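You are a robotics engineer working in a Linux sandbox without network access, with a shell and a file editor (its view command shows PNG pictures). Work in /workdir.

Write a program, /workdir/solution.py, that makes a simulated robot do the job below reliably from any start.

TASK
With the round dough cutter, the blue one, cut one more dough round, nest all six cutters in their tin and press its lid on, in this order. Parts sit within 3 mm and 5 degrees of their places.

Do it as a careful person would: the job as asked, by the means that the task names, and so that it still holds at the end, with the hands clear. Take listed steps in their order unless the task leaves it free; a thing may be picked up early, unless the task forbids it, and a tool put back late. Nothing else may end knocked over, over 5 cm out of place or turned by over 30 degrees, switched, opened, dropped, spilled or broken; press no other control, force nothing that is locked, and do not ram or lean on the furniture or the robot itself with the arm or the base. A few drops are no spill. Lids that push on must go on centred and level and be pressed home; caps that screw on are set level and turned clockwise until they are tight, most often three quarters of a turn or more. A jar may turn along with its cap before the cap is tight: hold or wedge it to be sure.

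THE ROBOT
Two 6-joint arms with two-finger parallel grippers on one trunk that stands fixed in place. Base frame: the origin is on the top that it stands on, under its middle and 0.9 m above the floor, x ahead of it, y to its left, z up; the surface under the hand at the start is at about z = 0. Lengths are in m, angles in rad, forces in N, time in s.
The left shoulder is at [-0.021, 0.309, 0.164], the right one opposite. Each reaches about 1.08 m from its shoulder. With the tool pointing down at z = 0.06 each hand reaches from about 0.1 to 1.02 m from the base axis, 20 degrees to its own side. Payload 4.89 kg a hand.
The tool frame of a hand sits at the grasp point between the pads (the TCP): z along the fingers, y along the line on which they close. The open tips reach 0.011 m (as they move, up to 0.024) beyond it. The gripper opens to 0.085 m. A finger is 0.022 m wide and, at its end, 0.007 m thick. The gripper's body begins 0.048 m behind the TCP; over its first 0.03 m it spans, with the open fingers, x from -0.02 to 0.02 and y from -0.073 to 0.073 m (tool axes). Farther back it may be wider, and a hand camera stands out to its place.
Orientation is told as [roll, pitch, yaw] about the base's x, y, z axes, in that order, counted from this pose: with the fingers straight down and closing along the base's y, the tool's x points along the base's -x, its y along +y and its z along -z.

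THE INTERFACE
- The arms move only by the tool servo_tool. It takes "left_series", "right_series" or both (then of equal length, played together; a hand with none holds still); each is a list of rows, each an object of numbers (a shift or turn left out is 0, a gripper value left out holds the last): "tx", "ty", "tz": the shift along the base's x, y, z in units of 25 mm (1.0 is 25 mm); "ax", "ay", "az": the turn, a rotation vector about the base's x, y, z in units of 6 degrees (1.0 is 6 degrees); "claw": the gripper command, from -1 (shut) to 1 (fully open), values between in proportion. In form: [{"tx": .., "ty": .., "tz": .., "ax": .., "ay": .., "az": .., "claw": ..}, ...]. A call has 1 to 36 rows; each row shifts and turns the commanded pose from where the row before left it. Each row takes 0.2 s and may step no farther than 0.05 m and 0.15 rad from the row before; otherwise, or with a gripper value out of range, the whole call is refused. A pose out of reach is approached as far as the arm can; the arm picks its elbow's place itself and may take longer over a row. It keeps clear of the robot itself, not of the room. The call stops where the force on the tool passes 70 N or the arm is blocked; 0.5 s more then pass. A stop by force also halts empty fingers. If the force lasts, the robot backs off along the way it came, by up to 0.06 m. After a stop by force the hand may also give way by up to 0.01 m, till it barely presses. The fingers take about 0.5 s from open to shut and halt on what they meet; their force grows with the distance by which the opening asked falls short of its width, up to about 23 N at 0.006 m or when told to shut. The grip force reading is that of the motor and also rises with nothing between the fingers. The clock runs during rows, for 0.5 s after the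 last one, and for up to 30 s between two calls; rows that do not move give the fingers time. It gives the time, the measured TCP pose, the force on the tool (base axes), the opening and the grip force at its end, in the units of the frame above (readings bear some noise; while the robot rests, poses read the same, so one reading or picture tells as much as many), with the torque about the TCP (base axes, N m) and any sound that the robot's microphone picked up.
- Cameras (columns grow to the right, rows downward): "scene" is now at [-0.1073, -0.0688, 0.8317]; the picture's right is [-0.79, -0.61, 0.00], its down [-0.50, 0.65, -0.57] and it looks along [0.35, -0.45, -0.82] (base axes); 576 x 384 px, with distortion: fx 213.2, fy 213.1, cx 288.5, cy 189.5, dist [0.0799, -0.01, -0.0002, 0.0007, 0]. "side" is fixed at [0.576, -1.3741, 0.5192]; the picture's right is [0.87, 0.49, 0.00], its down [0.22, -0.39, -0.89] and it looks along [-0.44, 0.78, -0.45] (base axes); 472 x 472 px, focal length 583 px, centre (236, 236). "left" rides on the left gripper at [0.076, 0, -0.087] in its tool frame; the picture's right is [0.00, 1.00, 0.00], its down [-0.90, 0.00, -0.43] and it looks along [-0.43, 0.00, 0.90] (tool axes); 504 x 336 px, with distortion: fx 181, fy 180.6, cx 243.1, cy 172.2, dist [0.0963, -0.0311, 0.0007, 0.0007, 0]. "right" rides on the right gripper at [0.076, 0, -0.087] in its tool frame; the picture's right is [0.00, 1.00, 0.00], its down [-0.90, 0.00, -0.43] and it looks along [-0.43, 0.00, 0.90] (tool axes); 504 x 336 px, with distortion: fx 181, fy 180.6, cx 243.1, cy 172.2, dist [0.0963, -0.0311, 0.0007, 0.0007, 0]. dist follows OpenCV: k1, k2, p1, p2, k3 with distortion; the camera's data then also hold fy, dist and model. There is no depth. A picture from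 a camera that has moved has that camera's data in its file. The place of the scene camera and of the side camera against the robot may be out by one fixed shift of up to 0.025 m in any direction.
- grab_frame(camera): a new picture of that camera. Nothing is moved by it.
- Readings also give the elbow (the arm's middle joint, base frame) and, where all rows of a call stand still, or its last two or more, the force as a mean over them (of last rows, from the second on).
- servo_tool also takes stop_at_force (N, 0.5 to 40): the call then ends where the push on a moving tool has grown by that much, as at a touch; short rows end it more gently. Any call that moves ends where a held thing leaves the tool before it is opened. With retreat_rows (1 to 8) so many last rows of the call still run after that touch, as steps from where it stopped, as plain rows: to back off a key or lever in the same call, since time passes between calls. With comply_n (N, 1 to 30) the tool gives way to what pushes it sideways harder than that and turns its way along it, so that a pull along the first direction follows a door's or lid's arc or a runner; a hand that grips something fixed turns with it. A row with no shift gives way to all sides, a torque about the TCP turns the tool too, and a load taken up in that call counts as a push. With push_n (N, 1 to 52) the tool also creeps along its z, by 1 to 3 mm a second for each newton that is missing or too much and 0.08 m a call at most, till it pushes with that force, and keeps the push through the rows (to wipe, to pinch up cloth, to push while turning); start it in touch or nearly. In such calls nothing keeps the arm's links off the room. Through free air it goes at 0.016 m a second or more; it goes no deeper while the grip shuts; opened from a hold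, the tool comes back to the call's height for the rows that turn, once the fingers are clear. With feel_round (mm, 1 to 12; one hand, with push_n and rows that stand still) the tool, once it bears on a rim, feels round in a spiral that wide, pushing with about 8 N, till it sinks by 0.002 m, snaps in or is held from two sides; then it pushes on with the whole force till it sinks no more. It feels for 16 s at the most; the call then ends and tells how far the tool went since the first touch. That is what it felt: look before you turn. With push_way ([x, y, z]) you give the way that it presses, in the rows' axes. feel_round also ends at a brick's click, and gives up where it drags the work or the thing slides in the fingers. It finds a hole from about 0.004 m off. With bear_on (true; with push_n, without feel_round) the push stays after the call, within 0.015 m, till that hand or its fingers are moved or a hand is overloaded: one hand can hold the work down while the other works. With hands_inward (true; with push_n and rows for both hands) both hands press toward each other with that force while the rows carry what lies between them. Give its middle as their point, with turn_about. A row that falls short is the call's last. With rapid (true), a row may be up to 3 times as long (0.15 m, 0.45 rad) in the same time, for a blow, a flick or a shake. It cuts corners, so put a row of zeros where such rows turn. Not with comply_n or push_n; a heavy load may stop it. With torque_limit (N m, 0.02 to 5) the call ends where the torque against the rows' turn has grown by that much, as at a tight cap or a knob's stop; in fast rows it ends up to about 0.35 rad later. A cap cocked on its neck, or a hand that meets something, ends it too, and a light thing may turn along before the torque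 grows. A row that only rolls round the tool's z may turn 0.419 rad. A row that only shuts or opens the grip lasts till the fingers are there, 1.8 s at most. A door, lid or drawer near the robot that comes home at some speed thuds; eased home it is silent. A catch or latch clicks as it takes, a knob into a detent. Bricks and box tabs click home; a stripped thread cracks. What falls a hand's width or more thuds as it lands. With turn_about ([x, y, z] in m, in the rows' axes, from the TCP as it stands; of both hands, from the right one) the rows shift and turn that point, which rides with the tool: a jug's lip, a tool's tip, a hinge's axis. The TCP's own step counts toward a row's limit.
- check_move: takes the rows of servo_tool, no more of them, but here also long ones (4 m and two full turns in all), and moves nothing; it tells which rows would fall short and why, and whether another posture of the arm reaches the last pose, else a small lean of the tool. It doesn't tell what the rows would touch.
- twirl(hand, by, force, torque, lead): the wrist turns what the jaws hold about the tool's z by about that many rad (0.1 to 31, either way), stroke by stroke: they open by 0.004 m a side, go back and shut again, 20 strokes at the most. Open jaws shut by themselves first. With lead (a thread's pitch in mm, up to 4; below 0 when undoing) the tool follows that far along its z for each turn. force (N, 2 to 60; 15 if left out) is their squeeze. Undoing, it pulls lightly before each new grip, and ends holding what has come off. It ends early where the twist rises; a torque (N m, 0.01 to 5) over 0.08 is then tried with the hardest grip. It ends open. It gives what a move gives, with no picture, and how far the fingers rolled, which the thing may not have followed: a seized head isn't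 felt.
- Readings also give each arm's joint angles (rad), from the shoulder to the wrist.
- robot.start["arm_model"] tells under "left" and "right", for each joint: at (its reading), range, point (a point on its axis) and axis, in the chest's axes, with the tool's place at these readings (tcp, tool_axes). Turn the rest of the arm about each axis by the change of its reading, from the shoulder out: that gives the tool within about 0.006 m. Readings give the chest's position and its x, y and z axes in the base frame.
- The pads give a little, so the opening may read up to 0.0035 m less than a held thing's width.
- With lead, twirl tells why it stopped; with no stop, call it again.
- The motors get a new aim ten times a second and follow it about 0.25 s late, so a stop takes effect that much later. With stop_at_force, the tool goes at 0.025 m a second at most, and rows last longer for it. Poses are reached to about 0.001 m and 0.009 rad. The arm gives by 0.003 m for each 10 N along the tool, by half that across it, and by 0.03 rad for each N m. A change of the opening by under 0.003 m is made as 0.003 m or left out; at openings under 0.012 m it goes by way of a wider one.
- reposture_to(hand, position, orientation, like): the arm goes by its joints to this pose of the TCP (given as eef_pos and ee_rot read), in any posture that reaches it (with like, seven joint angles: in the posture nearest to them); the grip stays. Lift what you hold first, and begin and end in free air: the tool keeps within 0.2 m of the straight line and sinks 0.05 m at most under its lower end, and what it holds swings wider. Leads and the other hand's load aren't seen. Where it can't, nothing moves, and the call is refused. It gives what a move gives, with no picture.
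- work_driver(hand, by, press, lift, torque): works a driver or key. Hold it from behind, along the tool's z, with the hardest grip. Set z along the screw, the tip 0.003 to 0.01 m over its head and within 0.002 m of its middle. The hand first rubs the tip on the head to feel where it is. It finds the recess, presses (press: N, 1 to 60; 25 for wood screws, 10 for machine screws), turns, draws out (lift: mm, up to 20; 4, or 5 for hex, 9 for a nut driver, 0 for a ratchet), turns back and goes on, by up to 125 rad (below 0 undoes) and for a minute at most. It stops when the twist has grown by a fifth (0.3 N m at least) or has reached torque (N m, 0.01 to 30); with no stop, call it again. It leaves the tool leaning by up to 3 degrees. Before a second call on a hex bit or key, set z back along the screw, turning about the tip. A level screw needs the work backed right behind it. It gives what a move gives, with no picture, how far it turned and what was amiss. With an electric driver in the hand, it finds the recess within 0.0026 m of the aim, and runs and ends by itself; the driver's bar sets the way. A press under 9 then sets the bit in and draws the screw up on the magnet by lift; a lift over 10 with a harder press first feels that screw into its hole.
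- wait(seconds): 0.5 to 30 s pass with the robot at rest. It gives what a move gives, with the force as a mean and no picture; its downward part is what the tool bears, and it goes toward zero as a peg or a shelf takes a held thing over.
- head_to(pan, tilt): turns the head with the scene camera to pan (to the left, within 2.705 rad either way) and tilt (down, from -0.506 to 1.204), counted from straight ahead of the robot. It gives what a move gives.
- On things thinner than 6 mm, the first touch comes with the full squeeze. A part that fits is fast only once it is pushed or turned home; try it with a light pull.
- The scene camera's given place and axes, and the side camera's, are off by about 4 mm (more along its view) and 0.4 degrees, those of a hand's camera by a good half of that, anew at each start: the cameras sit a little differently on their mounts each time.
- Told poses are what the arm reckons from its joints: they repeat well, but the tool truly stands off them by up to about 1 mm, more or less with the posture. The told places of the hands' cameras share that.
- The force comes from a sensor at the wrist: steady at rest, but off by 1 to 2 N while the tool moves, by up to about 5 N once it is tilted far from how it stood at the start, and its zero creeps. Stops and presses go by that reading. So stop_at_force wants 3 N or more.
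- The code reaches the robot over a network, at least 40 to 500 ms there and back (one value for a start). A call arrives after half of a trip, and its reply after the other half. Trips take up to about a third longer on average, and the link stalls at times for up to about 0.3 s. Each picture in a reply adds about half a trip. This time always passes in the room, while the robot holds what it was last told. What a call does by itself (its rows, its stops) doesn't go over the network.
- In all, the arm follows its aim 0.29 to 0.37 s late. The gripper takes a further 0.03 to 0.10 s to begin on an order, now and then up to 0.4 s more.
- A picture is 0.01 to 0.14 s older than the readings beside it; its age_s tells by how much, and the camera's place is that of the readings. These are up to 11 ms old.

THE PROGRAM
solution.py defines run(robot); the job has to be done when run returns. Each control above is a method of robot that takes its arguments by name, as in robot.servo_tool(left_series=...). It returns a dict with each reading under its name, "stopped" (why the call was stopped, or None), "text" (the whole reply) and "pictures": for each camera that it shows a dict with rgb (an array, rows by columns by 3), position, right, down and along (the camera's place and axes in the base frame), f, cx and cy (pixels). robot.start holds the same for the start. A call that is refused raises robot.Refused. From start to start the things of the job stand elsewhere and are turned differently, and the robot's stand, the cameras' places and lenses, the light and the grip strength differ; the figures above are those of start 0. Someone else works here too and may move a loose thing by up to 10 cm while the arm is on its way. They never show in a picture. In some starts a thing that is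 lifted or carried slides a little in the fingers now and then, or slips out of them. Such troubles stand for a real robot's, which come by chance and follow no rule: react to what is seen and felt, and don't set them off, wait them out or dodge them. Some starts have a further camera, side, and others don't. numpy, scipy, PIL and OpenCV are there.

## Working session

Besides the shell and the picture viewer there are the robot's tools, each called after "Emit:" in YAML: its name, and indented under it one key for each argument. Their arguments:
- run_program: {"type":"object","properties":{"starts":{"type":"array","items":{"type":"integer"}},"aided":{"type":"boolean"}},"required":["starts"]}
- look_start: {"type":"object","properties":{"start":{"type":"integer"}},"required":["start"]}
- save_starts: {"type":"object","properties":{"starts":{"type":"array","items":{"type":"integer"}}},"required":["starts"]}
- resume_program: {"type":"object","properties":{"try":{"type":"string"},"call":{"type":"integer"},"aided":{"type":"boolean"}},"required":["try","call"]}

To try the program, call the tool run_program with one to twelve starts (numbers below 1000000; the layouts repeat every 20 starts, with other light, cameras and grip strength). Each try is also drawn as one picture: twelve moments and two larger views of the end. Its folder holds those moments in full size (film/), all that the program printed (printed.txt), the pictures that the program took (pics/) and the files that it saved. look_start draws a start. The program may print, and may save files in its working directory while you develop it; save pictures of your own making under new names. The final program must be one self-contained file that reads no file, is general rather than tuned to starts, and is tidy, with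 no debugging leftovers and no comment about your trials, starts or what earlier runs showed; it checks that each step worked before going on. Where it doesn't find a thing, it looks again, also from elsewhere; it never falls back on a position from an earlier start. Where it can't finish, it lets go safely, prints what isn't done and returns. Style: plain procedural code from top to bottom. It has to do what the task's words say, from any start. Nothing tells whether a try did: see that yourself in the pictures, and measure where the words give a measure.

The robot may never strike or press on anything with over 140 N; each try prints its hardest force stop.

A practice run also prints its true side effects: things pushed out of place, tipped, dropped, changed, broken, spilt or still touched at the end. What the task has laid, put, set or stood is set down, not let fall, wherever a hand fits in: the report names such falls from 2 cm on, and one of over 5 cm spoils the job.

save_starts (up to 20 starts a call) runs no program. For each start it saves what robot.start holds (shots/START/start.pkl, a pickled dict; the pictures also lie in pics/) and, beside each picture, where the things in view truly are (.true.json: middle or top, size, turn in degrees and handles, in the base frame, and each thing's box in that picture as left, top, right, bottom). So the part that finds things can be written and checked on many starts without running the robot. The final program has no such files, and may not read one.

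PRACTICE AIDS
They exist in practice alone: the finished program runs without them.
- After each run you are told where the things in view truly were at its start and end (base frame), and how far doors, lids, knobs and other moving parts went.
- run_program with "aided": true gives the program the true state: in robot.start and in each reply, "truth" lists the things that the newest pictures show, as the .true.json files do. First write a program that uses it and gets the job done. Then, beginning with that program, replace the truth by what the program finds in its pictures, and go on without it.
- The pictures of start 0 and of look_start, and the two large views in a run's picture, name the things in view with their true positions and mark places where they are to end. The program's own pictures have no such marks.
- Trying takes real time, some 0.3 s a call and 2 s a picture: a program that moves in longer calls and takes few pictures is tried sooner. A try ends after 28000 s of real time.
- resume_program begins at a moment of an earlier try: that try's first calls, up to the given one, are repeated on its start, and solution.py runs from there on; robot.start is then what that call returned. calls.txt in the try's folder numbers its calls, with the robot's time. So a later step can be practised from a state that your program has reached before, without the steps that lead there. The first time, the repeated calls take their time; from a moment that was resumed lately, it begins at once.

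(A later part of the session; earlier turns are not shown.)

```bash
cd /workdir && cat core.py
```

```text
"""Cut one dough round with the blue cutter, nest the six cutters in their tin, press its lid on."""
import math
from types import SimpleNamespace

import cv2
import numpy as np
from scipy.spatial.transform import Rotation as Rot

DEG = math.pi / 180

# ---------------------------------------------------------------- the robot and the things

BASE = {"left": np.array([0.06, 0.42]), "right": np.array([0.06, -0.42])}  # first joint axes
CAMERA_OFFSET = np.array([-0.076, 0, 0.087])  # from the TCP, for a hand that points down
FULLY_OPEN = 0.085

HEIGHT = 0.034  # of every cutter: a plain lower half and a narrower, fluted upper half
TIN_R, TIN_TOP, TIN_FLOOR = 0.0605, 0.043, 0.004
LID_R, LID_TOP, LID_SEAT, LID_HUE, KNOB_WIDTH = 0.0655, 0.010, 0.034, 207, 0.0275
DOUGH_TOP, MAT_TOP = 0.008, 0.001
CARRY = 0.06  # height of a carried thing's foot: over the tin's rim even if it slides in the fingers
LOW, HIGH = 0.075, 0.29  # heights of the TCP for a close look and for a survey
GRID = 0.002  # cell size of plan views

# In the order of nesting. hold: height of the fingertips over the foot; held: opening when
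# gripped; release: height of the fingertips when it is let go in the tin. The two widest are
# pinched by their wall. Only the two smallest leave room for fingers between them and the next.
CUTTERS = {
    "giant": SimpleNamespace(r=0.0555, hue=262, span=28, hold=0.022, held=0.0035, release=0.0445),
    "wide": SimpleNamespace(r=0.0475, hue=122, span=38, hold=0.021, held=0.0035, release=0.0395),
    "tiny": SimpleNamespace(r=0.0165, hue=20, span=12, hold=0.010, held=0.032, release=0.0145),
    "small": SimpleNamespace(r=0.0235, hue=44, span=13, hold=0.012, held=0.046, release=0.0165),
    "round": SimpleNamespace(r=0.0305, hue=205, span=28, hold=0.021, held=0.056, release=0.0395),
    "large": SimpleNamespace(r=0.0395, hue=336, span=15, hold=0.021, held=0.074, release=0.0395),
}

# Places from which a hand camera surveys the part of the counter that its arm reaches.
LOOKOUTS = {"left": list(np.array([(0.36, -0.27), (0.32, -0.12), (0.45, -0.15), (0.33, -0.37)])),
            "right": list(np.array([(0.17, -0.78), (0.02, -0.74), (0.3, -0.56), (0.12, -1), (0.33, -0.85), (0.33, -0.3)]))}

now = SimpleNamespace()  # what is known at the moment; run() sets it up


class GiveUp(Exception):
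    """The job cannot be finished; the message tells why."""


# ---------------------------------------------------------------- moving

def rotation(yaw, lean):
    return Rot.from_euler("ZY", [yaw, lean])


def wrap(angle):
    return (angle + math.pi) % (2 * math.pi) - math.pi


def heading(angle):
    return np.array([math.cos(angle), math.sin(angle)])


def polar(hand, point):
    """Azimuth and distance of a point from that arm's first joint."""
    x, y = np.asarray(point)[:2] - BASE[hand]
    return math.atan2(y, x), math.hypot(x, y)


def pose(hand):
    return np.array(now.reply[hand + "_eef_pos"]), Rot.from_euler("xyz", now.reply[hand + "_ee_rot"])


def width(hand):
    return now.reply[hand + "_width"]


def tip_reach(opening):
    """How far the fingertips stand beyond the TCP at this opening."""
    return math.sqrt(0.0575 ** 2 - (opening / 2 - 0.0057) ** 2) - 0.033


def tcp_for(xy, z, yaw, lean, opening):
    """The TCP that puts the point between the fingertips at xy, z."""
    return np.array([*xy, z]) + rotation(yaw, lean).apply([0, 0, tip_reach(opening)])


def lean_for(*points):
    """Close to its own base, the right hand reaches the counter only if it leans outward."""
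    nearest = min(polar("right", p)[1] for p in points)
    return float(np.clip((0.25 - nearest) * 250, 0, 25)) * DEG


def row(shift=(0, 0, 0), turn=(0, 0, 0), opening=None):
    values = [*(np.asarray(shift) / 0.025), *(np.asarray(turn) / (6 * DEG))]
    result = dict(zip(("tx", "ty", "tz", "ax", "ay", "az"), map(float, values)))
    if opening is not None:
        result["claw"] = float(np.clip(2 * opening / FULLY_OPEN - 1, -1, 1))
    return result


def play(hand, rows, **options):
    """Runs the rows and returns why they were stopped, or an empty string."""
    for first in range(0, len(rows), 36):
        now.reply = now.robot.servo_tool(**{hand + "_series": rows[first:first + 36]}, **options)
        if now.reply["stopped"]:
            return now.reply["stopped"]
    return ""


def rows_to(hand, target, yaw, lean, opening, pace):
    """Rows from the measured pose to the target, on an arc round the arm's base."""
    place, turn = pose(hand)
    yaw_now, lean_now, _ = turn.as_euler("ZYX")
    (azimuth_now, distance_now), (azimuth, distance) = polar(hand, place), polar(hand, target)
    first = np.array([azimuth_now, distance_now, place[2], wrap(yaw_now - azimuth_now), lean_now])
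    change = np.array([azimuth, distance, target[2], wrap(yaw - azimuth), lean]) - first
    length = math.hypot(change[0] * max(distance, distance_now), change[1], change[2])
    count = max(1, math.ceil(length / pace), math.ceil(math.hypot(change[0] + change[3], change[4]) / pace / 3.5))
    rows = []
    for k in range(1, count + 1):
        a, d, z, relative_yaw, tilt = first + change * k / count
        next_place, next_turn = np.array([*(BASE[hand] + d * heading(a)), z]), rotation(a + relative_yaw, tilt)
        rows.append(row(next_place - place, (next_turn * turn.inv()).as_rotvec(), opening))
        place, turn = next_place, next_turn
    return rows


def go(hand, target, yaw, lean, opening=None, pace=0.035, tolerance=0.002):
    """Moves through free air and tells whether the hand got there."""
    for _ in range(4):
        stopped = play(hand, rows_to(hand, target, yaw, lean, opening, pace))
        place, turn = pose(hand)
        miss = np.linalg.norm(place - target) + max(0, (turn * rotation(yaw, lean).inv()).magnitude() - 0.02)
        if miss < tolerance or (stopped and "left the tool" not in stopped):
            break
    return miss < max(tolerance, 0.003)


def reaches(hand, target, yaw, lean):
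    answer = now.robot.check_move(**{hand + "_series": rows_to(hand, target, yaw, lean, None, 0.1)})
    return "fall short" not in answer["text"]


def feel(hand, target, yaw, lean, force=6):
    """Moves slowly until it arrives or touches something; returns the distance that is left."""
    play(hand, rows_to(hand, target, yaw, lean, None, 0.02), stop_at_force=force)
    return float(np.linalg.norm(pose(hand)[0] - target))


def rise(hand, z):
    """Straight up to at least this height of the TCP."""
    place, turn = pose(hand)
    yaw, lean, _ = turn.as_euler("ZYX")
    return place[2] > z - 0.002 or go(hand, np.array([*place[:2], z]), yaw, lean, pace=0.02)


def grip(hand, opening):
    play(hand, [row(opening=opening), row()])


def holds(hand, held):
    return max(0.0015, held - 0.0075) < width(hand) < held + 0.006


def park(hand):
    """Out of the other arm's way. This also turns the right shoulder away from the mat."""
    azimuth = -135 * DEG if hand == "right" else -50 * DEG
    rise(hand, 0.12)
    go(hand, np.array([*(BASE[hand] + 0.45 * heading(azimuth)), 0.3]), azimuth, 0, tolerance=0.02)


# ---------------------------------------------------------------- seeing

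def look(hand):
    """A picture from the hand's camera, with the camera's place corrected."""
    pic = dict(now.robot.grab_frame(camera=hand)["pictures"][hand])
    pic["position"] = np.array(pic["position"]) + pose(hand)[1].apply(now.camera_shift[hand])
    pic["hsv"] = cv2.split(cv2.cvtColor(pic["rgb"].astype(np.float32) / 255, cv2.COLOR_RGB2HSV))
    now.picture = pic
    return pic


def project(pic, points):
    """Pixels of base-frame points; those that the lens cannot show land outside the picture."""
    p = (points - pic["position"]) @ np.array([pic["right"], pic["down"], pic["along"]]).T
    depth = np.maximum(p[..., 2], 1e-4)
    x, y = p[..., 0] / depth, p[..., 1] / depth
    k1, k2, p1, p2, k3 = pic.get("dist", np.zeros(5))
    rr = x * x + y * y
    gain = 1 + rr * (k1 + rr * (k2 + rr * k3))
    u = pic["f"] * (x * gain + 2 * p1 * x * y + p2 * (rr + 2 * x * x)) + pic["cx"]
    v = pic.get("fy", pic["f"]) * (y * gain + p1 * (rr + 2 * y * y) + 2 * p2 * x * y) + pic["cy"]
    return np.where((rr < 3)[..., None], np.stack([u, v], -1), -99).astype(np.float32)


def sample(pic, image, xy, z):
    """The image's values at an array of places on the level z."""
    points = np.concatenate([xy, np.full(xy.shape[:-1] + (1,), z)], -1)
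    return cv2.remap(image, project(pic, points), None, cv2.INTER_LINEAR)


def grid(centre, half):
    steps = np.arange(-round(half / GRID), round(half / GRID) + 1) * GRID
    return np.stack(np.meshgrid(centre[0] + steps, centre[1] + steps, indexing="ij"), -1)


def rays(count):
    return np.array([heading(2 * math.pi * k / count) for k in range(count)])


def ramp(x, low, high):
    return np.clip((x - low) / (high - low), 0, 1).astype(np.float32)


def hue_window(pic, hue, span):
    return ramp(np.abs((pic["hsv"][0] - hue + 180) % 360 - 180), span + 4, span - 4)


def hue_mask(pic, hue, span):
    _, s, v = pic["hsv"]
    return hue_window(pic, hue, span) * ramp(s, 0.2, 0.35) * ramp(s * v, 0.06, 0.12)


def colour_mask(pic, name):
    if name == "lid":
        return hue_mask(pic, LID_HUE, 20)
    mask = hue_mask(pic, CUTTERS[name].hue, CUTTERS[name].span)
    if name != "round":
        return mask
    red, _, blue = cv2.split(pic["rgb"].astype(np.float32))  # on the red mat its thin wall is only pale lilac
    blueness = (blue - red) / (blue + red + 40)
    ground = cv2.morphologyEx(blueness, cv2.MORPH_OPEN, np.ones((15, 15)))
    return np.maximum(mask, ramp(blueness, -0.04, 0.04) * ramp(blueness - ground, 0.07, 0.16))


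def whiteness(pic):
    return pic["rgb"].min(2).astype(np.float32) / 255


def band_mean(plan, inner, outer):
    """Mean of a plan view over a ring-shaped band round each of its cells."""
    r = np.linalg.norm(grid((0, 0), outer + GRID), axis=-1)
    kernel = ramp(r, inner - GRID / 2, inner + GRID / 2) * ramp(r, outer + GRID / 2, outer - GRID / 2)
    return cv2.filter2D(plan, -1, kernel / kernel.sum(), borderType=cv2.BORDER_CONSTANT)


def cutter_scores(pic, name, xy):
    """An upright cutter has its colour all round at three levels, and none beyond or within its wall.

    From straight above the wall may mirror the ground, so the top edge alone counts too."""
    mask, r = colour_mask(pic, name), CUTTERS[name].r
    levels = ((0.008, r - 0.001), (0.017, r - 0.001), (0.031, r - 0.004))
    plans = [sample(pic, mask, xy, z) for z, _ in levels]
    wall = np.mean([band_mean(plan, r - 0.001, r + 0.001) for plan, (_, r) in zip(plans, levels)], 0)
    edge = band_mean(sample(pic, cv2.dilate(mask, np.ones((3, 3))), xy, HEIGHT), r - 0.0045, r - 0.0025)
    filled = band_mean(plans[1], -GRID, 0.006) if r > 0.025 else 0
    return np.maximum(wall, 0.55 * edge + 0.45 * wall) - band_mean(np.min(plans, 0), r + 0.005, r + 0.012) - 0.5 * filled


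def lid_scores(pic, xy):
    plan = sample(pic, colour_mask(pic, "lid"), xy, LID_TOP)
    return band_mean(plan, 0.035, LID_R - 0.003) - band_mean(plan, LID_R + 0.005, LID_R + 0.012)


def tin_scores(pic, xy):
    """The tin has a bright rim all round that falls off outward, and is not blue inside."""
    white = cv2.dilate(whiteness(pic), np.ones((3, 3)))
    plan = np.log(sample(pic, white, xy, TIN_TOP) + 0.15)
    seen = cv2.erode(sample(pic, np.ones_like(white), xy, TIN_TOP), np.ones((5, 5)))
    gx, gy = cv2.Sobel(plan, -1, 0, 1, scale=0.25), cv2.Sobel(plan, -1, 1, 0, scale=0.25)
    score = np.zeros_like(plan)
    for u in rays(48):
        fall = ramp(-(gx * u[0] + gy * u[1]) - np.abs(gx * u[1] - gy * u[0]), 0.05, 0.25) * seen
        shift = np.round(u * (TIN_R + 0.001) / GRID).astype(int)
        score += np.roll(cv2.dilate(fall, np.ones((3, 3))), -shift, (0, 1)) / 48
    blue = sample(pic, colour_mask(pic, "lid"), xy, TIN_TOP)
    return cv2.blur(score, (3, 3)) - band_mean(blue, 0.02, TIN_R - 0.01)


def spot(pic, name, near, within):
    """The likeliest place of a thing near a point, and a score that goes up to 1."""
    xy = grid(near, within + 0.08)
    if name == "tin":
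        scores = tin_scores(pic, xy)
    elif name == "lid":
        scores = lid_scores(pic, xy)
    else:
        scores = cutter_scores(pic, name, xy)
    scores[np.linalg.norm(xy - near, axis=-1) > within] = -1
    best = np.unravel_index(np.argmax(scores), scores.shape)
    return xy[best], float(scores[best])


def shows(pic, name, centre, z):
    """Whether a cutter's colour is seen all round its wall at this place and level."""
    return sample(pic, colour_mask(pic, name), centre + (CUTTERS[name].r - 0.004) * rays(36)[None], z).mean() > 0.6


def fit_circle(pic, feature, centre, z, radius, spans, tolerance):
    """The level circle along which a feature falls outward: centre, radius and the share found."""
    outward, centre = rays(180), np.array(centre, float)
    basis = np.c_[outward, np.ones(len(outward))]
    for span in spans:
        r = radius + np.arange(-span - 0.001, span + 0.001, 0.0002)
        profiles = sample(pic, feature, centre + outward[:, None] * r[:, None], z)
        fall = -np.diff(cv2.GaussianBlur(profiles, (0, 0), 3, sigmaY=0.1), axis=1)[:, 4:-4]
        edge = r[4 + fall.argmax(1)] + 0.0001
        clear = fall.max(1) > max(0.002, 0.2 * np.median(fall.max(1)))
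        fit = np.array([0, 0, np.median(edge)])
        for scale in (4, 3, 2, 1.5, 1.5, 1.5):
            weight = clear * np.maximum(0, 1 - ((edge - basis @ fit) / (scale * tolerance)) ** 2)
            fit = np.linalg.lstsq(basis * weight[:, None], edge * weight, rcond=None)[0]
        share = float(np.mean(clear & (np.abs(edge - basis @ fit) < tolerance)))
        if share < 0.2:
            break
        centre, radius = centre + fit[:2], fit[2]
    return centre, radius, share


def measure(pic, name, near):
    """The exact centre of a thing that stands upright under the camera, else None."""
    if name == "tin":
        feature, z, radius, tolerance = whiteness(pic), TIN_TOP, TIN_R, 0.001
    elif name == "lid":
        feature, z, radius, tolerance = colour_mask(pic, name), LID_TOP, LID_R + 0.001, 0.001
    else:
        feature, z, radius, tolerance = colour_mask(pic, name), HEIGHT, CUTTERS[name].r * 0.955, 0.002
    fits = [fit_circle(pic, feature, start, z, radius, (0.004, 0.003, 0.003), tolerance)
            for start in (near, *(near + 0.004 * rays(6)))]
    centre, found, share = max(fits, key=lambda fit: fit[2])
    return centre if share > 0.6 and abs(found - radius) < 0.001 + 0.07 * radius else None


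def nest_offset(pic, name, tin):
    """How far a cutter that stands on the tin's floor is off the tin's middle, else None."""
    cutter, top = CUTTERS[name], HEIGHT + TIN_FLOOR
    h, s, v = pic["hsv"]
    brightness = 1.6 if name == "giant" else 0.6  # the tin's wall mirrors the giant's colour
    feature = (v * (brightness + s * np.cos((h - cutter.hue) * DEG))).astype(np.float32)
    radius, near, spans = cutter.r - 0.003, tin, (0.005, 0.004, 0.003)
< truncated lines 340-570 >
...E["right"], axis=-1)
    astray = np.linalg.norm(board.xy - BASE["right"] - 0.28 * heading(-17 * DEG), axis=-1)
    return best_cell(board, 5 * np.minimum(board.bare, 0.05) + 5 * np.minimum(distance, 0.26) - astray)


def round_is_cut(centre):
    """A groove runs all round the place, and the round lies inside it."""
    pic = hover("left", centre)
    green = pic["rgb"][..., 1].astype(np.float32) / 255
    found, radius, share = fit_circle(pic, green, centre, DOUGH_TOP, 0.029, (0.007, 0.004, 0.003), 0.0012)
    return share > 0.6 and abs(radius - 0.029) < 0.004 and dough_around(pic, found, 0.005, 0.02) > 0.6


def cut_round():
    """The left hand presses the cutter; a right finger keeps the round down as it is drawn out."""
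    park("right")
    board, cut_at, through = map_board(), None, False
    for _ in range(10):
        centre = find("left", "round")
        if centre is None:
            break
        pic = now.picture
        in_groove = cut_at is not None and np.linalg.norm(centre - cut_at) < 0.008
        on_dough = not in_groove and dough_around(pic, centre, 0.004, 0.016) > 0.5
        on_whole_dough = at(board, board.room, centre) > 0.042 or (
            dough_around(pic, centre, 0.0372, 0.039) > 0.95 and dough_around(pic, centre, 0.002, 0.02) > 0.95)
        side = side_for(board, centre)
        if not take_slanted(centre, DOUGH_TOP if on_dough else MAT_TOP, side):
            continue
        if cut_at is None and not on_whole_dough:
            move_slanted(free_dough(board), DOUGH_TOP, side_for(board, free_dough(board)))
            continue
        if cut_at is None or in_groove:
            ready = finger_in(centre, side) and holds("left", 0.060)
            if ready:
                cut_at, through = centre, press_through(centre, side) or through
                go("left", *slanted(centre, 0.019, side), pace=0.008)
            finger_out(centre, side)
            if not ready:
                grip("left", FULLY_OPEN)
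                continue
        if not move_slanted(free_mat(board), MAT_TOP, side_for(board, free_mat(board))):
            continue
        seen = round_is_cut(cut_at)
        if seen or through:
            if not seen:
                now.doubts.append("the cutter went through the dough, but the round was not seen lying there")
            park("left")
            return
        board, cut_at = map_board(), None
    raise GiveUp("the blue cutter could not be found, pressed through the dough or put down again")


# ---------------------------------------------------------------- nesting

def wall_offset(name):
    """How far from its middle a cutter is gripped: the two widest are pinched by their wall."""
    return CUTTERS[name].r - 0.0043 if 2 * CUTTERS[name].r > FULLY_OPEN else 0.0


def cutter_pose(name, centre, tips, yaw, lean):
    """The right hand's pose on a cutter at this centre, with the fingertips at this height."""
    point = centre + wall_offset(name) * heading(yaw + 90 * DEG)
    return tcp_for(point, tips, yaw, lean, CUTTERS[name].held), yaw, lean


def tin_yaw(name):
    azimuth, _ = polar("right", now.places["tin"])
    return azimuth - 90 * DEG if wall_offset(name) else view_yaw("right", now.places["tin"])


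def grasp_yaws(name, centre):
    """Yaws at which the hand reaches the cutter, those with room for the fingers first."""
    azimuth, _ = polar("right", centre)
    radii = {"tin": TIN_R, "lid": LID_R, **{other: cutter.r for other, cutter in CUTTERS.items()}}
    others = [(place, radii[other]) for other, place in now.places.items() if other != name and other not in now.nested]
    choices = []
    for degrees in (-90, -60, -120, -30, 0, -150, 30, 60, 90):
        yaw = azimuth + degrees * DEG
        across = heading(yaw + 90 * DEG)
        fingers = [centre + sign * (CUTTERS[name].r + 0.014) * across for sign in ((1,) if wall_offset(name) else (1, -1))]
        room = min(np.linalg.norm(finger - place) - radius for finger in fingers for place, radius in others)
        reached = polar("right", centre + wall_offset(name) * across)[1] > 0.26 or (degrees == 0 and not wall_offset(name))
        choices.append((not reached, -min(room, 0.024), len(choices), yaw))
    return [choice[-1] for choice in sorted(choices)]


def take_cutter(name, centre, foot, yaw, lean, spare):
    """Grips a cutter, coming down with the fingers this much wider than it; tells if it is held."""
    cutter = CUTTERS[name]
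    opening = 0.02 if wall_offset(name) else min(FULLY_OPEN, 2 * cutter.r + spare)
    if go("right", *cutter_pose(name, centre, 0.052, yaw, lean), opening, tolerance=0.0007):
        if feel("right", *cutter_pose(name, centre, foot + cutter.hold, yaw, lean)) < 0.003:
            grip("right", 0)
            if holds("right", cutter.held):
                return True
            grip("right", opening)
    rise("right", 0.078)
    return False


def let_go():
    """Opens only a little, for the next cutter is near, and leaves straight up."""
    grip("right", max(0.0125, width("right") + 0.006))
    rise("right", 0.078)


def lower_into_tin(name, aim, yaw, lean):
    """Lowers the held cutter to its place; tells whether nothing was in its way."""
    tips = CUTTERS[name].release + (0.011 * math.sin(lean) if CUTTERS[name].release > HEIGHT else 0)
    return feel("right", *cutter_pose(name, aim, tips, yaw, lean), force=5) < 0.010


def tin_is_there():
    pic = look("right")
    centre, _, share = fit_circle(pic, whiteness(pic), now.places["tin"], TIN_TOP, TIN_R, (0.004, 0.003), 0.001)
    return share > 0.3 and np.linalg.norm(centre - now.places["tin"]) < 0.005


def trim():
    """Against the error with which the cutters that were gripped across have landed so far."""
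    return -np.sum(now.landing_errors, 0) / (len(now.landing_errors) + 1) + np.zeros(2)


def carry(held, lifted, over):
    """Lifts what the right hand holds and takes it across; tells if it is still in the fingers."""
    go("right", *lifted, pace=0.02)
    if holds("right", held):
        go("right", *over, pace=0.03, tolerance=0.0007)
    return holds("right", held)


def put_in_tin(name, centre, attempt):
    """Fetches a cutter that stands outside the tin; tells whether it was let go at its place."""
    cutter, pic = CUTTERS[name], now.picture
    for other in now.places:
        if other not in (name, "tin", *now.nested):
            found, score = spot(pic, other, centre, 0.16)
            if score > 0.7:
                now.places[other] = found
    foot = DOUGH_TOP if name == "round" and dough_around(pic, centre, 0.039, 0.043) > 0.5 else 0.0
    aim, yaw = now.places["tin"] + trim(), grasp_yaws(name, centre)[attempt % 3]
    lean = 0.0 if wall_offset(name) else lean_for(centre, aim)
    if not take_cutter(name, centre, foot, yaw, lean, 0.014):
        return False
    lifted = cutter_pose(name, centre, CARRY + cutter.hold, yaw, lean)
    over = cutter_pose(name, aim, CARRY + cutter.hold, tin_yaw(name), lean)
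    if carry(cutter.held, lifted, over):
        if tin_is_there() and lower_into_tin(name, aim, tin_yaw(name), lean):
            now.places[name] = aim
            let_go()
            return True
        if carry(cutter.held, over, lifted):
            feel("right", *cutter_pose(name, centre, foot + cutter.hold, yaw, lean), force=4)
            let_go()
            return False
    now.places[name] = pose("right")[0][:2]
    rise("right", HIGH)
    return False


def shift_from_inside(name, offset, aim):
    """Opens the fingers gently inside one of the two widest cutters and moves it to the aim."""
    yaw, lean, opening = view_yaw("right", aim), lean_for(aim), 2 * CUTTERS[name].r - 0.029
    tips, narrow = aim - 0.015 * math.tan(lean) * heading(yaw), opening - 0.018
    if go("right", tcp_for(tips + offset, 0.052, yaw, lean, narrow), yaw, lean, narrow, tolerance=0.0007):
        if feel("right", tcp_for(tips + offset, 0.027, yaw, lean, opening), yaw, lean) < 0.003:
            play("right", [row(opening=step) for step in np.linspace(narrow, opening, 5)] + [row()] * 2)
            go("right", tcp_for(tips, 0.027, yaw, lean, opening), yaw, lean, tolerance=0.0007)
            grip("right", narrow)
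    rise("right", 0.078)


def shift_from_outside(name, offset, aim):
    """Takes one of the two smallest cutters again inside the tin and stands it at the aim."""
    yaw, lean = view_yaw("right", aim), lean_for(aim, aim + offset)
    if take_cutter(name, aim + offset, TIN_FLOOR, yaw, lean, 0.006):
        go("right", *cutter_pose(name, aim, CUTTERS[name].release + 0.003, yaw, lean), pace=0.01, tolerance=0.0007)
        lower_into_tin(name, aim, yaw, lean)
        let_go()


def shift_from_above(name, offset, aim):
    """Sets both fingertips on the rim of a cutter that has no room beside it, and slides it."""
    yaw, lean, opening = view_yaw("right", aim), lean_for(aim), 2 * CUTTERS[name].r - 0.0175
    stroke = -offset * (1 + 0.0006 / np.linalg.norm(offset))  # the pads give a little before it follows
    if go("right", tcp_for(aim - stroke / 2, 0.046, yaw, lean, opening), yaw, lean, opening, tolerance=0.0007):
        if feel("right", tcp_for(aim - stroke / 2, 0.035, yaw, lean, opening), yaw, lean, force=3) < 0.007:
            play("right", [row((*stroke / 2, 0))] * 2 + [row()] * 2, push_n=3, push_way=[0, 0, -1])
    rise("right", 0.078)


def inspect_tin():
    """Measures the tin anew, which leaves a picture of it from above."""
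    if find("right", "tin") is None:
        raise GiveUp("the tin was not found")


def offset_in_tin(name):
    return nest_offset(now.picture, name, now.places["tin"])


def get_into_tin(name):
    """Fetches a cutter until it is seen standing in the tin; returns how far it is off the middle."""
    for attempt in range(6):
        centre = find("right", name)
        if centre is None:
            break
        placed = put_in_tin(name, centre, attempt)
        inspect_tin()
        offset = offset_in_tin(name)
        if offset is not None:
            if placed and not wall_offset(name) and np.linalg.norm(offset) < 0.004:
                now.landing_errors.append(offset - trim())
            return offset
    raise GiveUp(f"the {name} cutter could not be found or put into the tin")


def centre_in_tin(name, offset, shift, tolerance):
    """Shifts a cutter to the tin's middle; each time it aims against the error that was left."""
    bias = trim()
    for _ in range(4):
        if np.linalg.norm(offset) < tolerance:
            break
        shift(name, offset, now.places["tin"] + bias)
        inspect_tin()
        offset = offset_in_tin(name)
        if offset is None:
            offset = get_into_tin(name)
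        elif np.linalg.norm(offset) < 0.003:
            bias = bias - 0.6 * offset


def nest(name):
    shift = shift_from_inside if wall_offset(name) else shift_from_outside if name in ("tiny", "small") else shift_from_above
    centre_in_tin(name, get_into_tin(name), shift, 0.0015)
    now.nested.append(name)


def check_nest():
    """Sets right a cutter that a later one has pushed aside, then checks all six."""
    for name in CUTTERS:
        offset = offset_in_tin(name)
        if offset is not None and name != "giant":
            centre_in_tin(name, offset, shift_from_above, 0.0023)
    for name in CUTTERS:
        offset = offset_in_tin(name)
        if offset is None or np.linalg.norm(offset) > 0.003:
            now.doubts.append(f"the {name} cutter was not seen within 3 mm of the tin's middle")


# ---------------------------------------------------------------- the lid

def knob_pose(centre, foot, yaw, lean):
    return tcp_for(centre, foot + 0.017, yaw, lean, KNOB_WIDTH), yaw, lean


def take_lid(centre, yaw, lean):
    if go("right", *knob_pose(centre, 0.038, yaw, lean), 0.05, tolerance=0.0007):
        if feel("right", *knob_pose(centre, 0, yaw, lean)) < 0.003:
            grip("right", 0)
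            if holds("right", KNOB_WIDTH):
                return True
            grip("right", 0.05)
    rise("right", 0.078)
    return False


def heard_snap():
    return any(line.startswith("heard") and "snap" in line for line in now.reply["text"].splitlines())


def press_home():
    """Pushes harder and harder until the lid is heard to snap on."""
    for force in (12, 20, 28, 36, 44, 52):
        play("right", [row()] * 8, push_n=force, push_way=[0, 0, -1])
        if heard_snap():
            return True
    return False


def put_lid_on(centre, leeway):
    """Fetches the lid and presses it home. If it does not sink over the rim, it is taken back."""
    aim = now.places["tin"] + trim()
    yaw, over_tin, lean = view_yaw("right", centre), view_yaw("right", aim), lean_for(centre, aim)
    if not take_lid(centre, yaw, lean):
        return False
    lifted, over = knob_pose(centre, CARRY, yaw, lean), knob_pose(aim, CARRY, over_tin, lean)
    snapped = False
    if carry(KNOB_WIDTH, lifted, over):
        short = feel("right", *knob_pose(aim, LID_SEAT - 0.01, over_tin, lean), force=5) - 0.01
        snapped = heard_snap() or (holds("right", KNOB_WIDTH) and -0.005 < short < leeway and press_home())
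        if not snapped and carry(KNOB_WIDTH, over, lifted):
            feel("right", *knob_pose(centre, 0, yaw, lean), force=4)
    now.places["lid"] = pose("right")[0][:2]
    grip("right", 0.05)
    rise("right", 0.13)
    return snapped


def close_tin():
    for attempt in range(5):
        centre = find("right", "lid")
        if centre is None:
            break
        if put_lid_on(centre, 0.005 + 0.002 * attempt):
            return
        inspect_tin()
    raise GiveUp("the lid could not be found or pressed home")


# ---------------------------------------------------------------- the job

def stand_clear():
    """Sets down whatever a hand still holds, and leaves both hands high over the counter."""
    for hand in BASE:
        if now.reply[hand + "_gripper_force"] > 8:
            place, turn = pose(hand)
            feel(hand, np.array([*place[:2], 0.03]), *turn.as_euler("ZYX")[:2], force=4)
            grip(hand, width(hand) + 0.01)
        rise(hand, 0.2)


def run(robot):
    now.robot, now.reply, now.camera_shift = robot, robot.start, {hand: np.zeros(3) for hand in BASE}
    now.places, now.nested, now.landing_errors, now.doubts = {}, [], [], []
    to_do = ["cut a round", *(f"nest the {name} cutter" for name in CUTTERS), "press the lid on"]
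    try:
        cut_round()
        to_do.pop(0)
        survey()
        calibrate_camera()
        inspect_tin()
        for name in CUTTERS:
            nest(name)
            to_do.pop(0)
        check_nest()
        close_tin()
        print("Done: a round is cut, the six cutters are nested and the lid is on.")
    except (GiveUp, robot.Refused) as reason:
        print(f"Stopped, for {reason}. Not done: {', '.join(to_do)}.")
    for doubt in now.doubts:
        print("In doubt:", doubt)
    stand_clear()
```

```bash
cd /workdir && sed -n 338,572p core.py
```

```text
    feature = (v * (brightness + s * np.cos((h - cutter.hue) * DEG))).astype(np.float32)
    radius, near, spans = cutter.r - 0.003, tin, (0.005, 0.004, 0.003)
    if name == "tiny" and "small" in now.nested:
        spans = (0.003, 0.003, 0.003)
    elif cutter.r < 0.035:
        near = spot(pic, name, tin, 0.045 - cutter.r)[0]
    centre, found, share = fit_circle(pic, feature, near, top, radius, spans, 0.002)
    coloured = sample(pic, hue_window(pic, cutter.hue, 48 if cutter.r > 0.03 else 25) * ramp(s, 0.1, 0.2),
                      centre + (found - 0.0015) * rays(72)[None], top).mean()
    on_floor = abs(found - radius - 0.0005) < 0.0015 + 0.03 * radius
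    return centre - tin if share > 0.75 and coloured > 0.35 and on_floor else None


# ---------------------------------------------------------------- finding things

def view_yaw(hand, xy):
    """The hand keeps away from the right arm's base and from what stands farther back."""
    if hand == "left":
        return 0.0
    azimuth, distance = polar(hand, xy)
    return azimuth - 90 * DEG if distance > 0.27 else azimuth


def hover(hand, xy, z=LOW, yaw=None):
    """Puts the hand's camera straight over xy, travelling on the higher level, and takes a picture."""
    yaw, lean = view_yaw(hand, xy) if yaw is None else yaw, 15 * DEG
    over = xy - rotation(yaw, lean).apply(CAMERA_OFFSET)[:2]
    rise(hand, z)
    if pose(hand)[0][2] > z + 0.1:
        go(hand, np.array([*over, HIGH]), yaw, lean, FULLY_OPEN, tolerance=0.02)
    go(hand, np.array([*over, z]), yaw, lean, FULLY_OPEN, tolerance=0.004)
    return look(hand)


def examine(hand, name, near, yaw=None):
    """Follows a thing from where it was last seen until it stands still. Its exact centre, or None."""
    for _ in range(4):
        found, score = spot(hover(hand, near, yaw=yaw), name, near, 0.13)
        distance = np.linalg.norm(found - near)
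        if score < (0.3 if distance < 0.03 else 0.6):
            break
        centre = measure(now.picture, name, found) if distance < 0.015 else None
        if centre is not None and np.linalg.norm(centre - near) < 0.007:
            again = measure(look(hand), name, centre)
            if again is not None and np.linalg.norm(again - centre) < 0.001:
                return (centre + again) / 2
        near = found if centre is None else centre
    return None


def beside(hand, point):
    """A place from which a survey picture shows the point's thing a little from the side."""
    azimuth, distance = polar(hand, point)
    return point + (0.12 if distance < 0.42 else -0.12) * heading(azimuth)


def find(hand, name):
    """The exact centre of an upright thing: at its last place, else wherever a survey shows it."""
    last = now.places.get(name)
    centre = None if last is None else examine(hand, name, last)
    for lookout in ([] if last is None else [beside(hand, last)]) + LOOKOUTS[hand]:
        if centre is not None:
            break
        found, score = spot(hover(hand, lookout, HIGH), name, lookout, 0.3)
        if 0.45 < score < 0.78:
            found, score = spot(hover(hand, beside(hand, found), HIGH), name, found, 0.015)
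        if score > 0.62:
            centre = examine(hand, name, found)
    if centre is not None:
        now.places[name] = centre
    return centre


def survey():
    """Rough places of the tin, the lid and the cutters, from high up."""
    best = {name: 0.55 for name in ("tin", "lid", *CUTTERS) if name not in now.places}
    for lookout in LOOKOUTS["right"]:
        pic = hover("right", lookout, HIGH)
        for name in best:
            found, score = spot(pic, name, lookout, 0.3)
            if score > best[name]:
                now.places[name], best[name] = found, score
        if min(best.values()) > 0.7:
            break


def calibrate_camera():
    """The right camera's mounting error shows as opposite shifts in views from opposite sides."""
    for name in ("lid", "large", "wide", "lid"):
        centre = find("right", name)
        if centre is None or polar("right", centre)[1] < 0.3:
            continue
        first_turn = pose("right")[1]
        other = examine("right", name, centre, view_yaw("right", centre) + math.pi)
        if other is not None and np.linalg.norm(other - centre) < 0.016:
            now.camera_shift["right"] = first_turn.inv().apply([*((other - centre) / 2), 0])
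            return
    raise GiveUp("the right hand's camera could not be checked")


# ---------------------------------------------------------------- cutting

def clearance(mask):
    return cv2.distanceTransform(mask.astype(np.uint8), cv2.DIST_L2, cv2.DIST_MASK_PRECISE) * GRID


def opened(mask, radius):
    """The part of a mask that discs of this radius cover."""
    return clearance(clearance(mask) < radius) <= radius


def map_board():
    """A plan of the mat: room on whole dough, room on bare mat, and distance from cut rounds."""
    for lookout in LOOKOUTS["left"]:
        pic = hover("left", lookout, HIGH)
        xy = grid(lookout, 0.42)
        rgb = pic["rgb"].astype(np.float32)
        redness = sample(pic, (rgb[..., 0] - rgb[..., 1]) / (rgb[..., 0] + rgb[..., 1] + 10), xy, DOUGH_TOP)
        light = sample(pic, rgb.min(2), xy, DOUGH_TOP)
        red = (redness > 0.15) & (sample(pic, hue_window(pic, 0, 14), xy, DOUGH_TOP) > 0.5)
        _, labels, stats, _ = cv2.connectedComponentsWithStats(opened(~opened(~red, 0.008), 0.01).astype(np.uint8))
        bare = (labels > 0) & (stats[labels, cv2.CC_STAT_AREA] * GRID ** 2 > 0.008)
        if not bare.any():
            continue
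        mat = cv2.fillConvexPoly(np.zeros(bare.shape, np.uint8), cv2.convexHull(cv2.findNonZero(bare.astype(np.uint8))), 1) > 0
        groove = light < 0.85 * cv2.morphologyEx(light, cv2.MORPH_CLOSE, np.ones((5, 5)))
        blue = sample(pic, colour_mask(pic, "round"), xy, DOUGH_TOP) > 0.3
        pale = mat & (redness < 0.15) & (light > 60) & ~groove & ~blue
        room = clearance(pale)
        if room.max() > 0.045:
            lumps = opened(pale, 0.02) & ~opened(pale, 0.036)
            place, score = spot(pic, "round", lookout, 0.3)
            if score > 0.55:
                now.places["round"] = place
            return SimpleNamespace(xy=xy, pale=pale, room=room, bare=clearance(bare), from_lumps=clearance(~opened(lumps, 0.01)))
    raise GiveUp("no dough was found")


def at(board, plan, point):
    i, j = np.clip(np.round((point - board.xy[0, 0]) / GRID).astype(int), 0, len(plan) - 1)
    return plan[i, j]


def best_cell(board, merit):
    return board.xy[np.unravel_index(np.argmax(merit), merit.shape)]


def dough_around(pic, centre, inner, outer):
    """The share of the directions in which a band round the centre shows nothing but dough."""
    band = centre + rays(72)[:, None] * np.arange(inner, outer, 0.001)[:, None]
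    rgb = sample(pic, pic["rgb"], band, DOUGH_TOP).astype(np.float32)
    redness = (rgb[..., 0] - rgb[..., 1]) / (rgb[..., 0] + rgb[..., 1] + 10)
    return float(np.mean(((np.abs(redness) < 0.15) & (rgb.min(2) > 50)).all(1)))


def side_for(board, centre, sides=(90, 100, 80, 110, 70, 120, 60, 50, 40)):
    """The side from which the left hand reaches the place, and neither hand meets an older round."""
    def merit(side):
        camera, far_finger = centre + 0.115 * heading(side), centre - 0.1 * heading(side)
        return min(0.03, at(board, board.from_lumps, camera), at(board, board.from_lumps, far_finger))
    choices = sorted((degrees * DEG for degrees in sides), key=merit, reverse=True)
    return next((side for side in choices if reaches("left", *slanted(centre, 0, side))), choices[0])


def slanted(centre, foot, side):
    """The pose in which the left hand holds the blue cutter, leaving its top open for a finger."""
    return np.array([*centre, foot + 0.033]), side - math.pi, -50 * DEG


def take_slanted(centre, foot, side):
    rise("left", 0.12)
    go("left", *slanted(centre, 0.09, side), FULLY_OPEN)
    if go("left", *slanted(centre, foot + 0.05, side)) and shows(look("left"), "round", centre, foot + HEIGHT / 2):
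        if feel("left", *slanted(centre, foot, side)) < 0.003:
            grip("left", 0)
            if holds("left", 0.060):
                return True
    grip("left", FULLY_OPEN)
    rise("left", 0.12)
    return False


def move_slanted(centre, foot, side):
    """Carries the blue cutter just clear of the dough and stands it down; tells if it got there."""
    rise("left", 0.06)
    if holds("left", 0.060):
        go("left", *slanted(centre, 0.027, side), pace=0.025)
    arrived = holds("left", 0.060)
    if arrived:
        feel("left", *slanted(centre, foot - 0.001, side), force=4)
    now.places["round"] = pose("left")[0][:2]
    grip("left", FULLY_OPEN)
    rise("left", 0.12)
    return arrived


def finger_pose(centre, side, back, z):
    """A pose of the open right hand; with back = 0, its near finger is over the blue cutter."""
    return np.array([*(centre - (0.054 + back) * heading(side)), z]), side - 90 * DEG, 0


def finger_in(centre, side):
    """Lowers one right finger through the blue cutter to just over the dough."""
    go("right", *finger_pose(centre, side, 0.06, 0.27), FULLY_OPEN, tolerance=0.01)
    go("right", *finger_pose(centre, side, 0.046, 0.066))
    return (feel("right", *finger_pose(centre, side, 0, 0.066), force=5) < 0.003
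            and feel("right", *finger_pose(centre, side, 0, 0.0215), force=5) < 0.004)


def finger_out(centre, side):
    rise("right", 0.071)
    go("right", *finger_pose(centre, side, 0.066, 0.08))
    rise("right", 0.27)
    park("right")


def press_through(centre, side):
    """Presses the held cutter down until the mat stops it; tells if it went the dough's depth."""
    start = pose("left")[0][2]
    for force in (18, 26):
        feel("left", *slanted(centre, -0.009, side), force=force)
        if start - pose("left")[0][2] > DOUGH_TOP - MAT_TOP - 0.0007:
            return True
    return False


def free_dough(board):
    return best_cell(board, 10 * np.minimum(board.room, 0.06) - np.linalg.norm(board.xy - (0.2, 0), axis=-1))


def free_mat(board):
    """A place on bare mat that the right hand reaches well."""
    distance = np.linalg.norm(board.xy - BASE["right"], axis=-1)
    astray = np.linalg.norm(board.xy - BASE["right"] - 0.28 * heading(-17 * DEG), axis=-1)
    return best_cell(board, 5 * np.minimum(board.bare, 0.05) + 5 * np.minimum(distance, 0.26) - astray)
```

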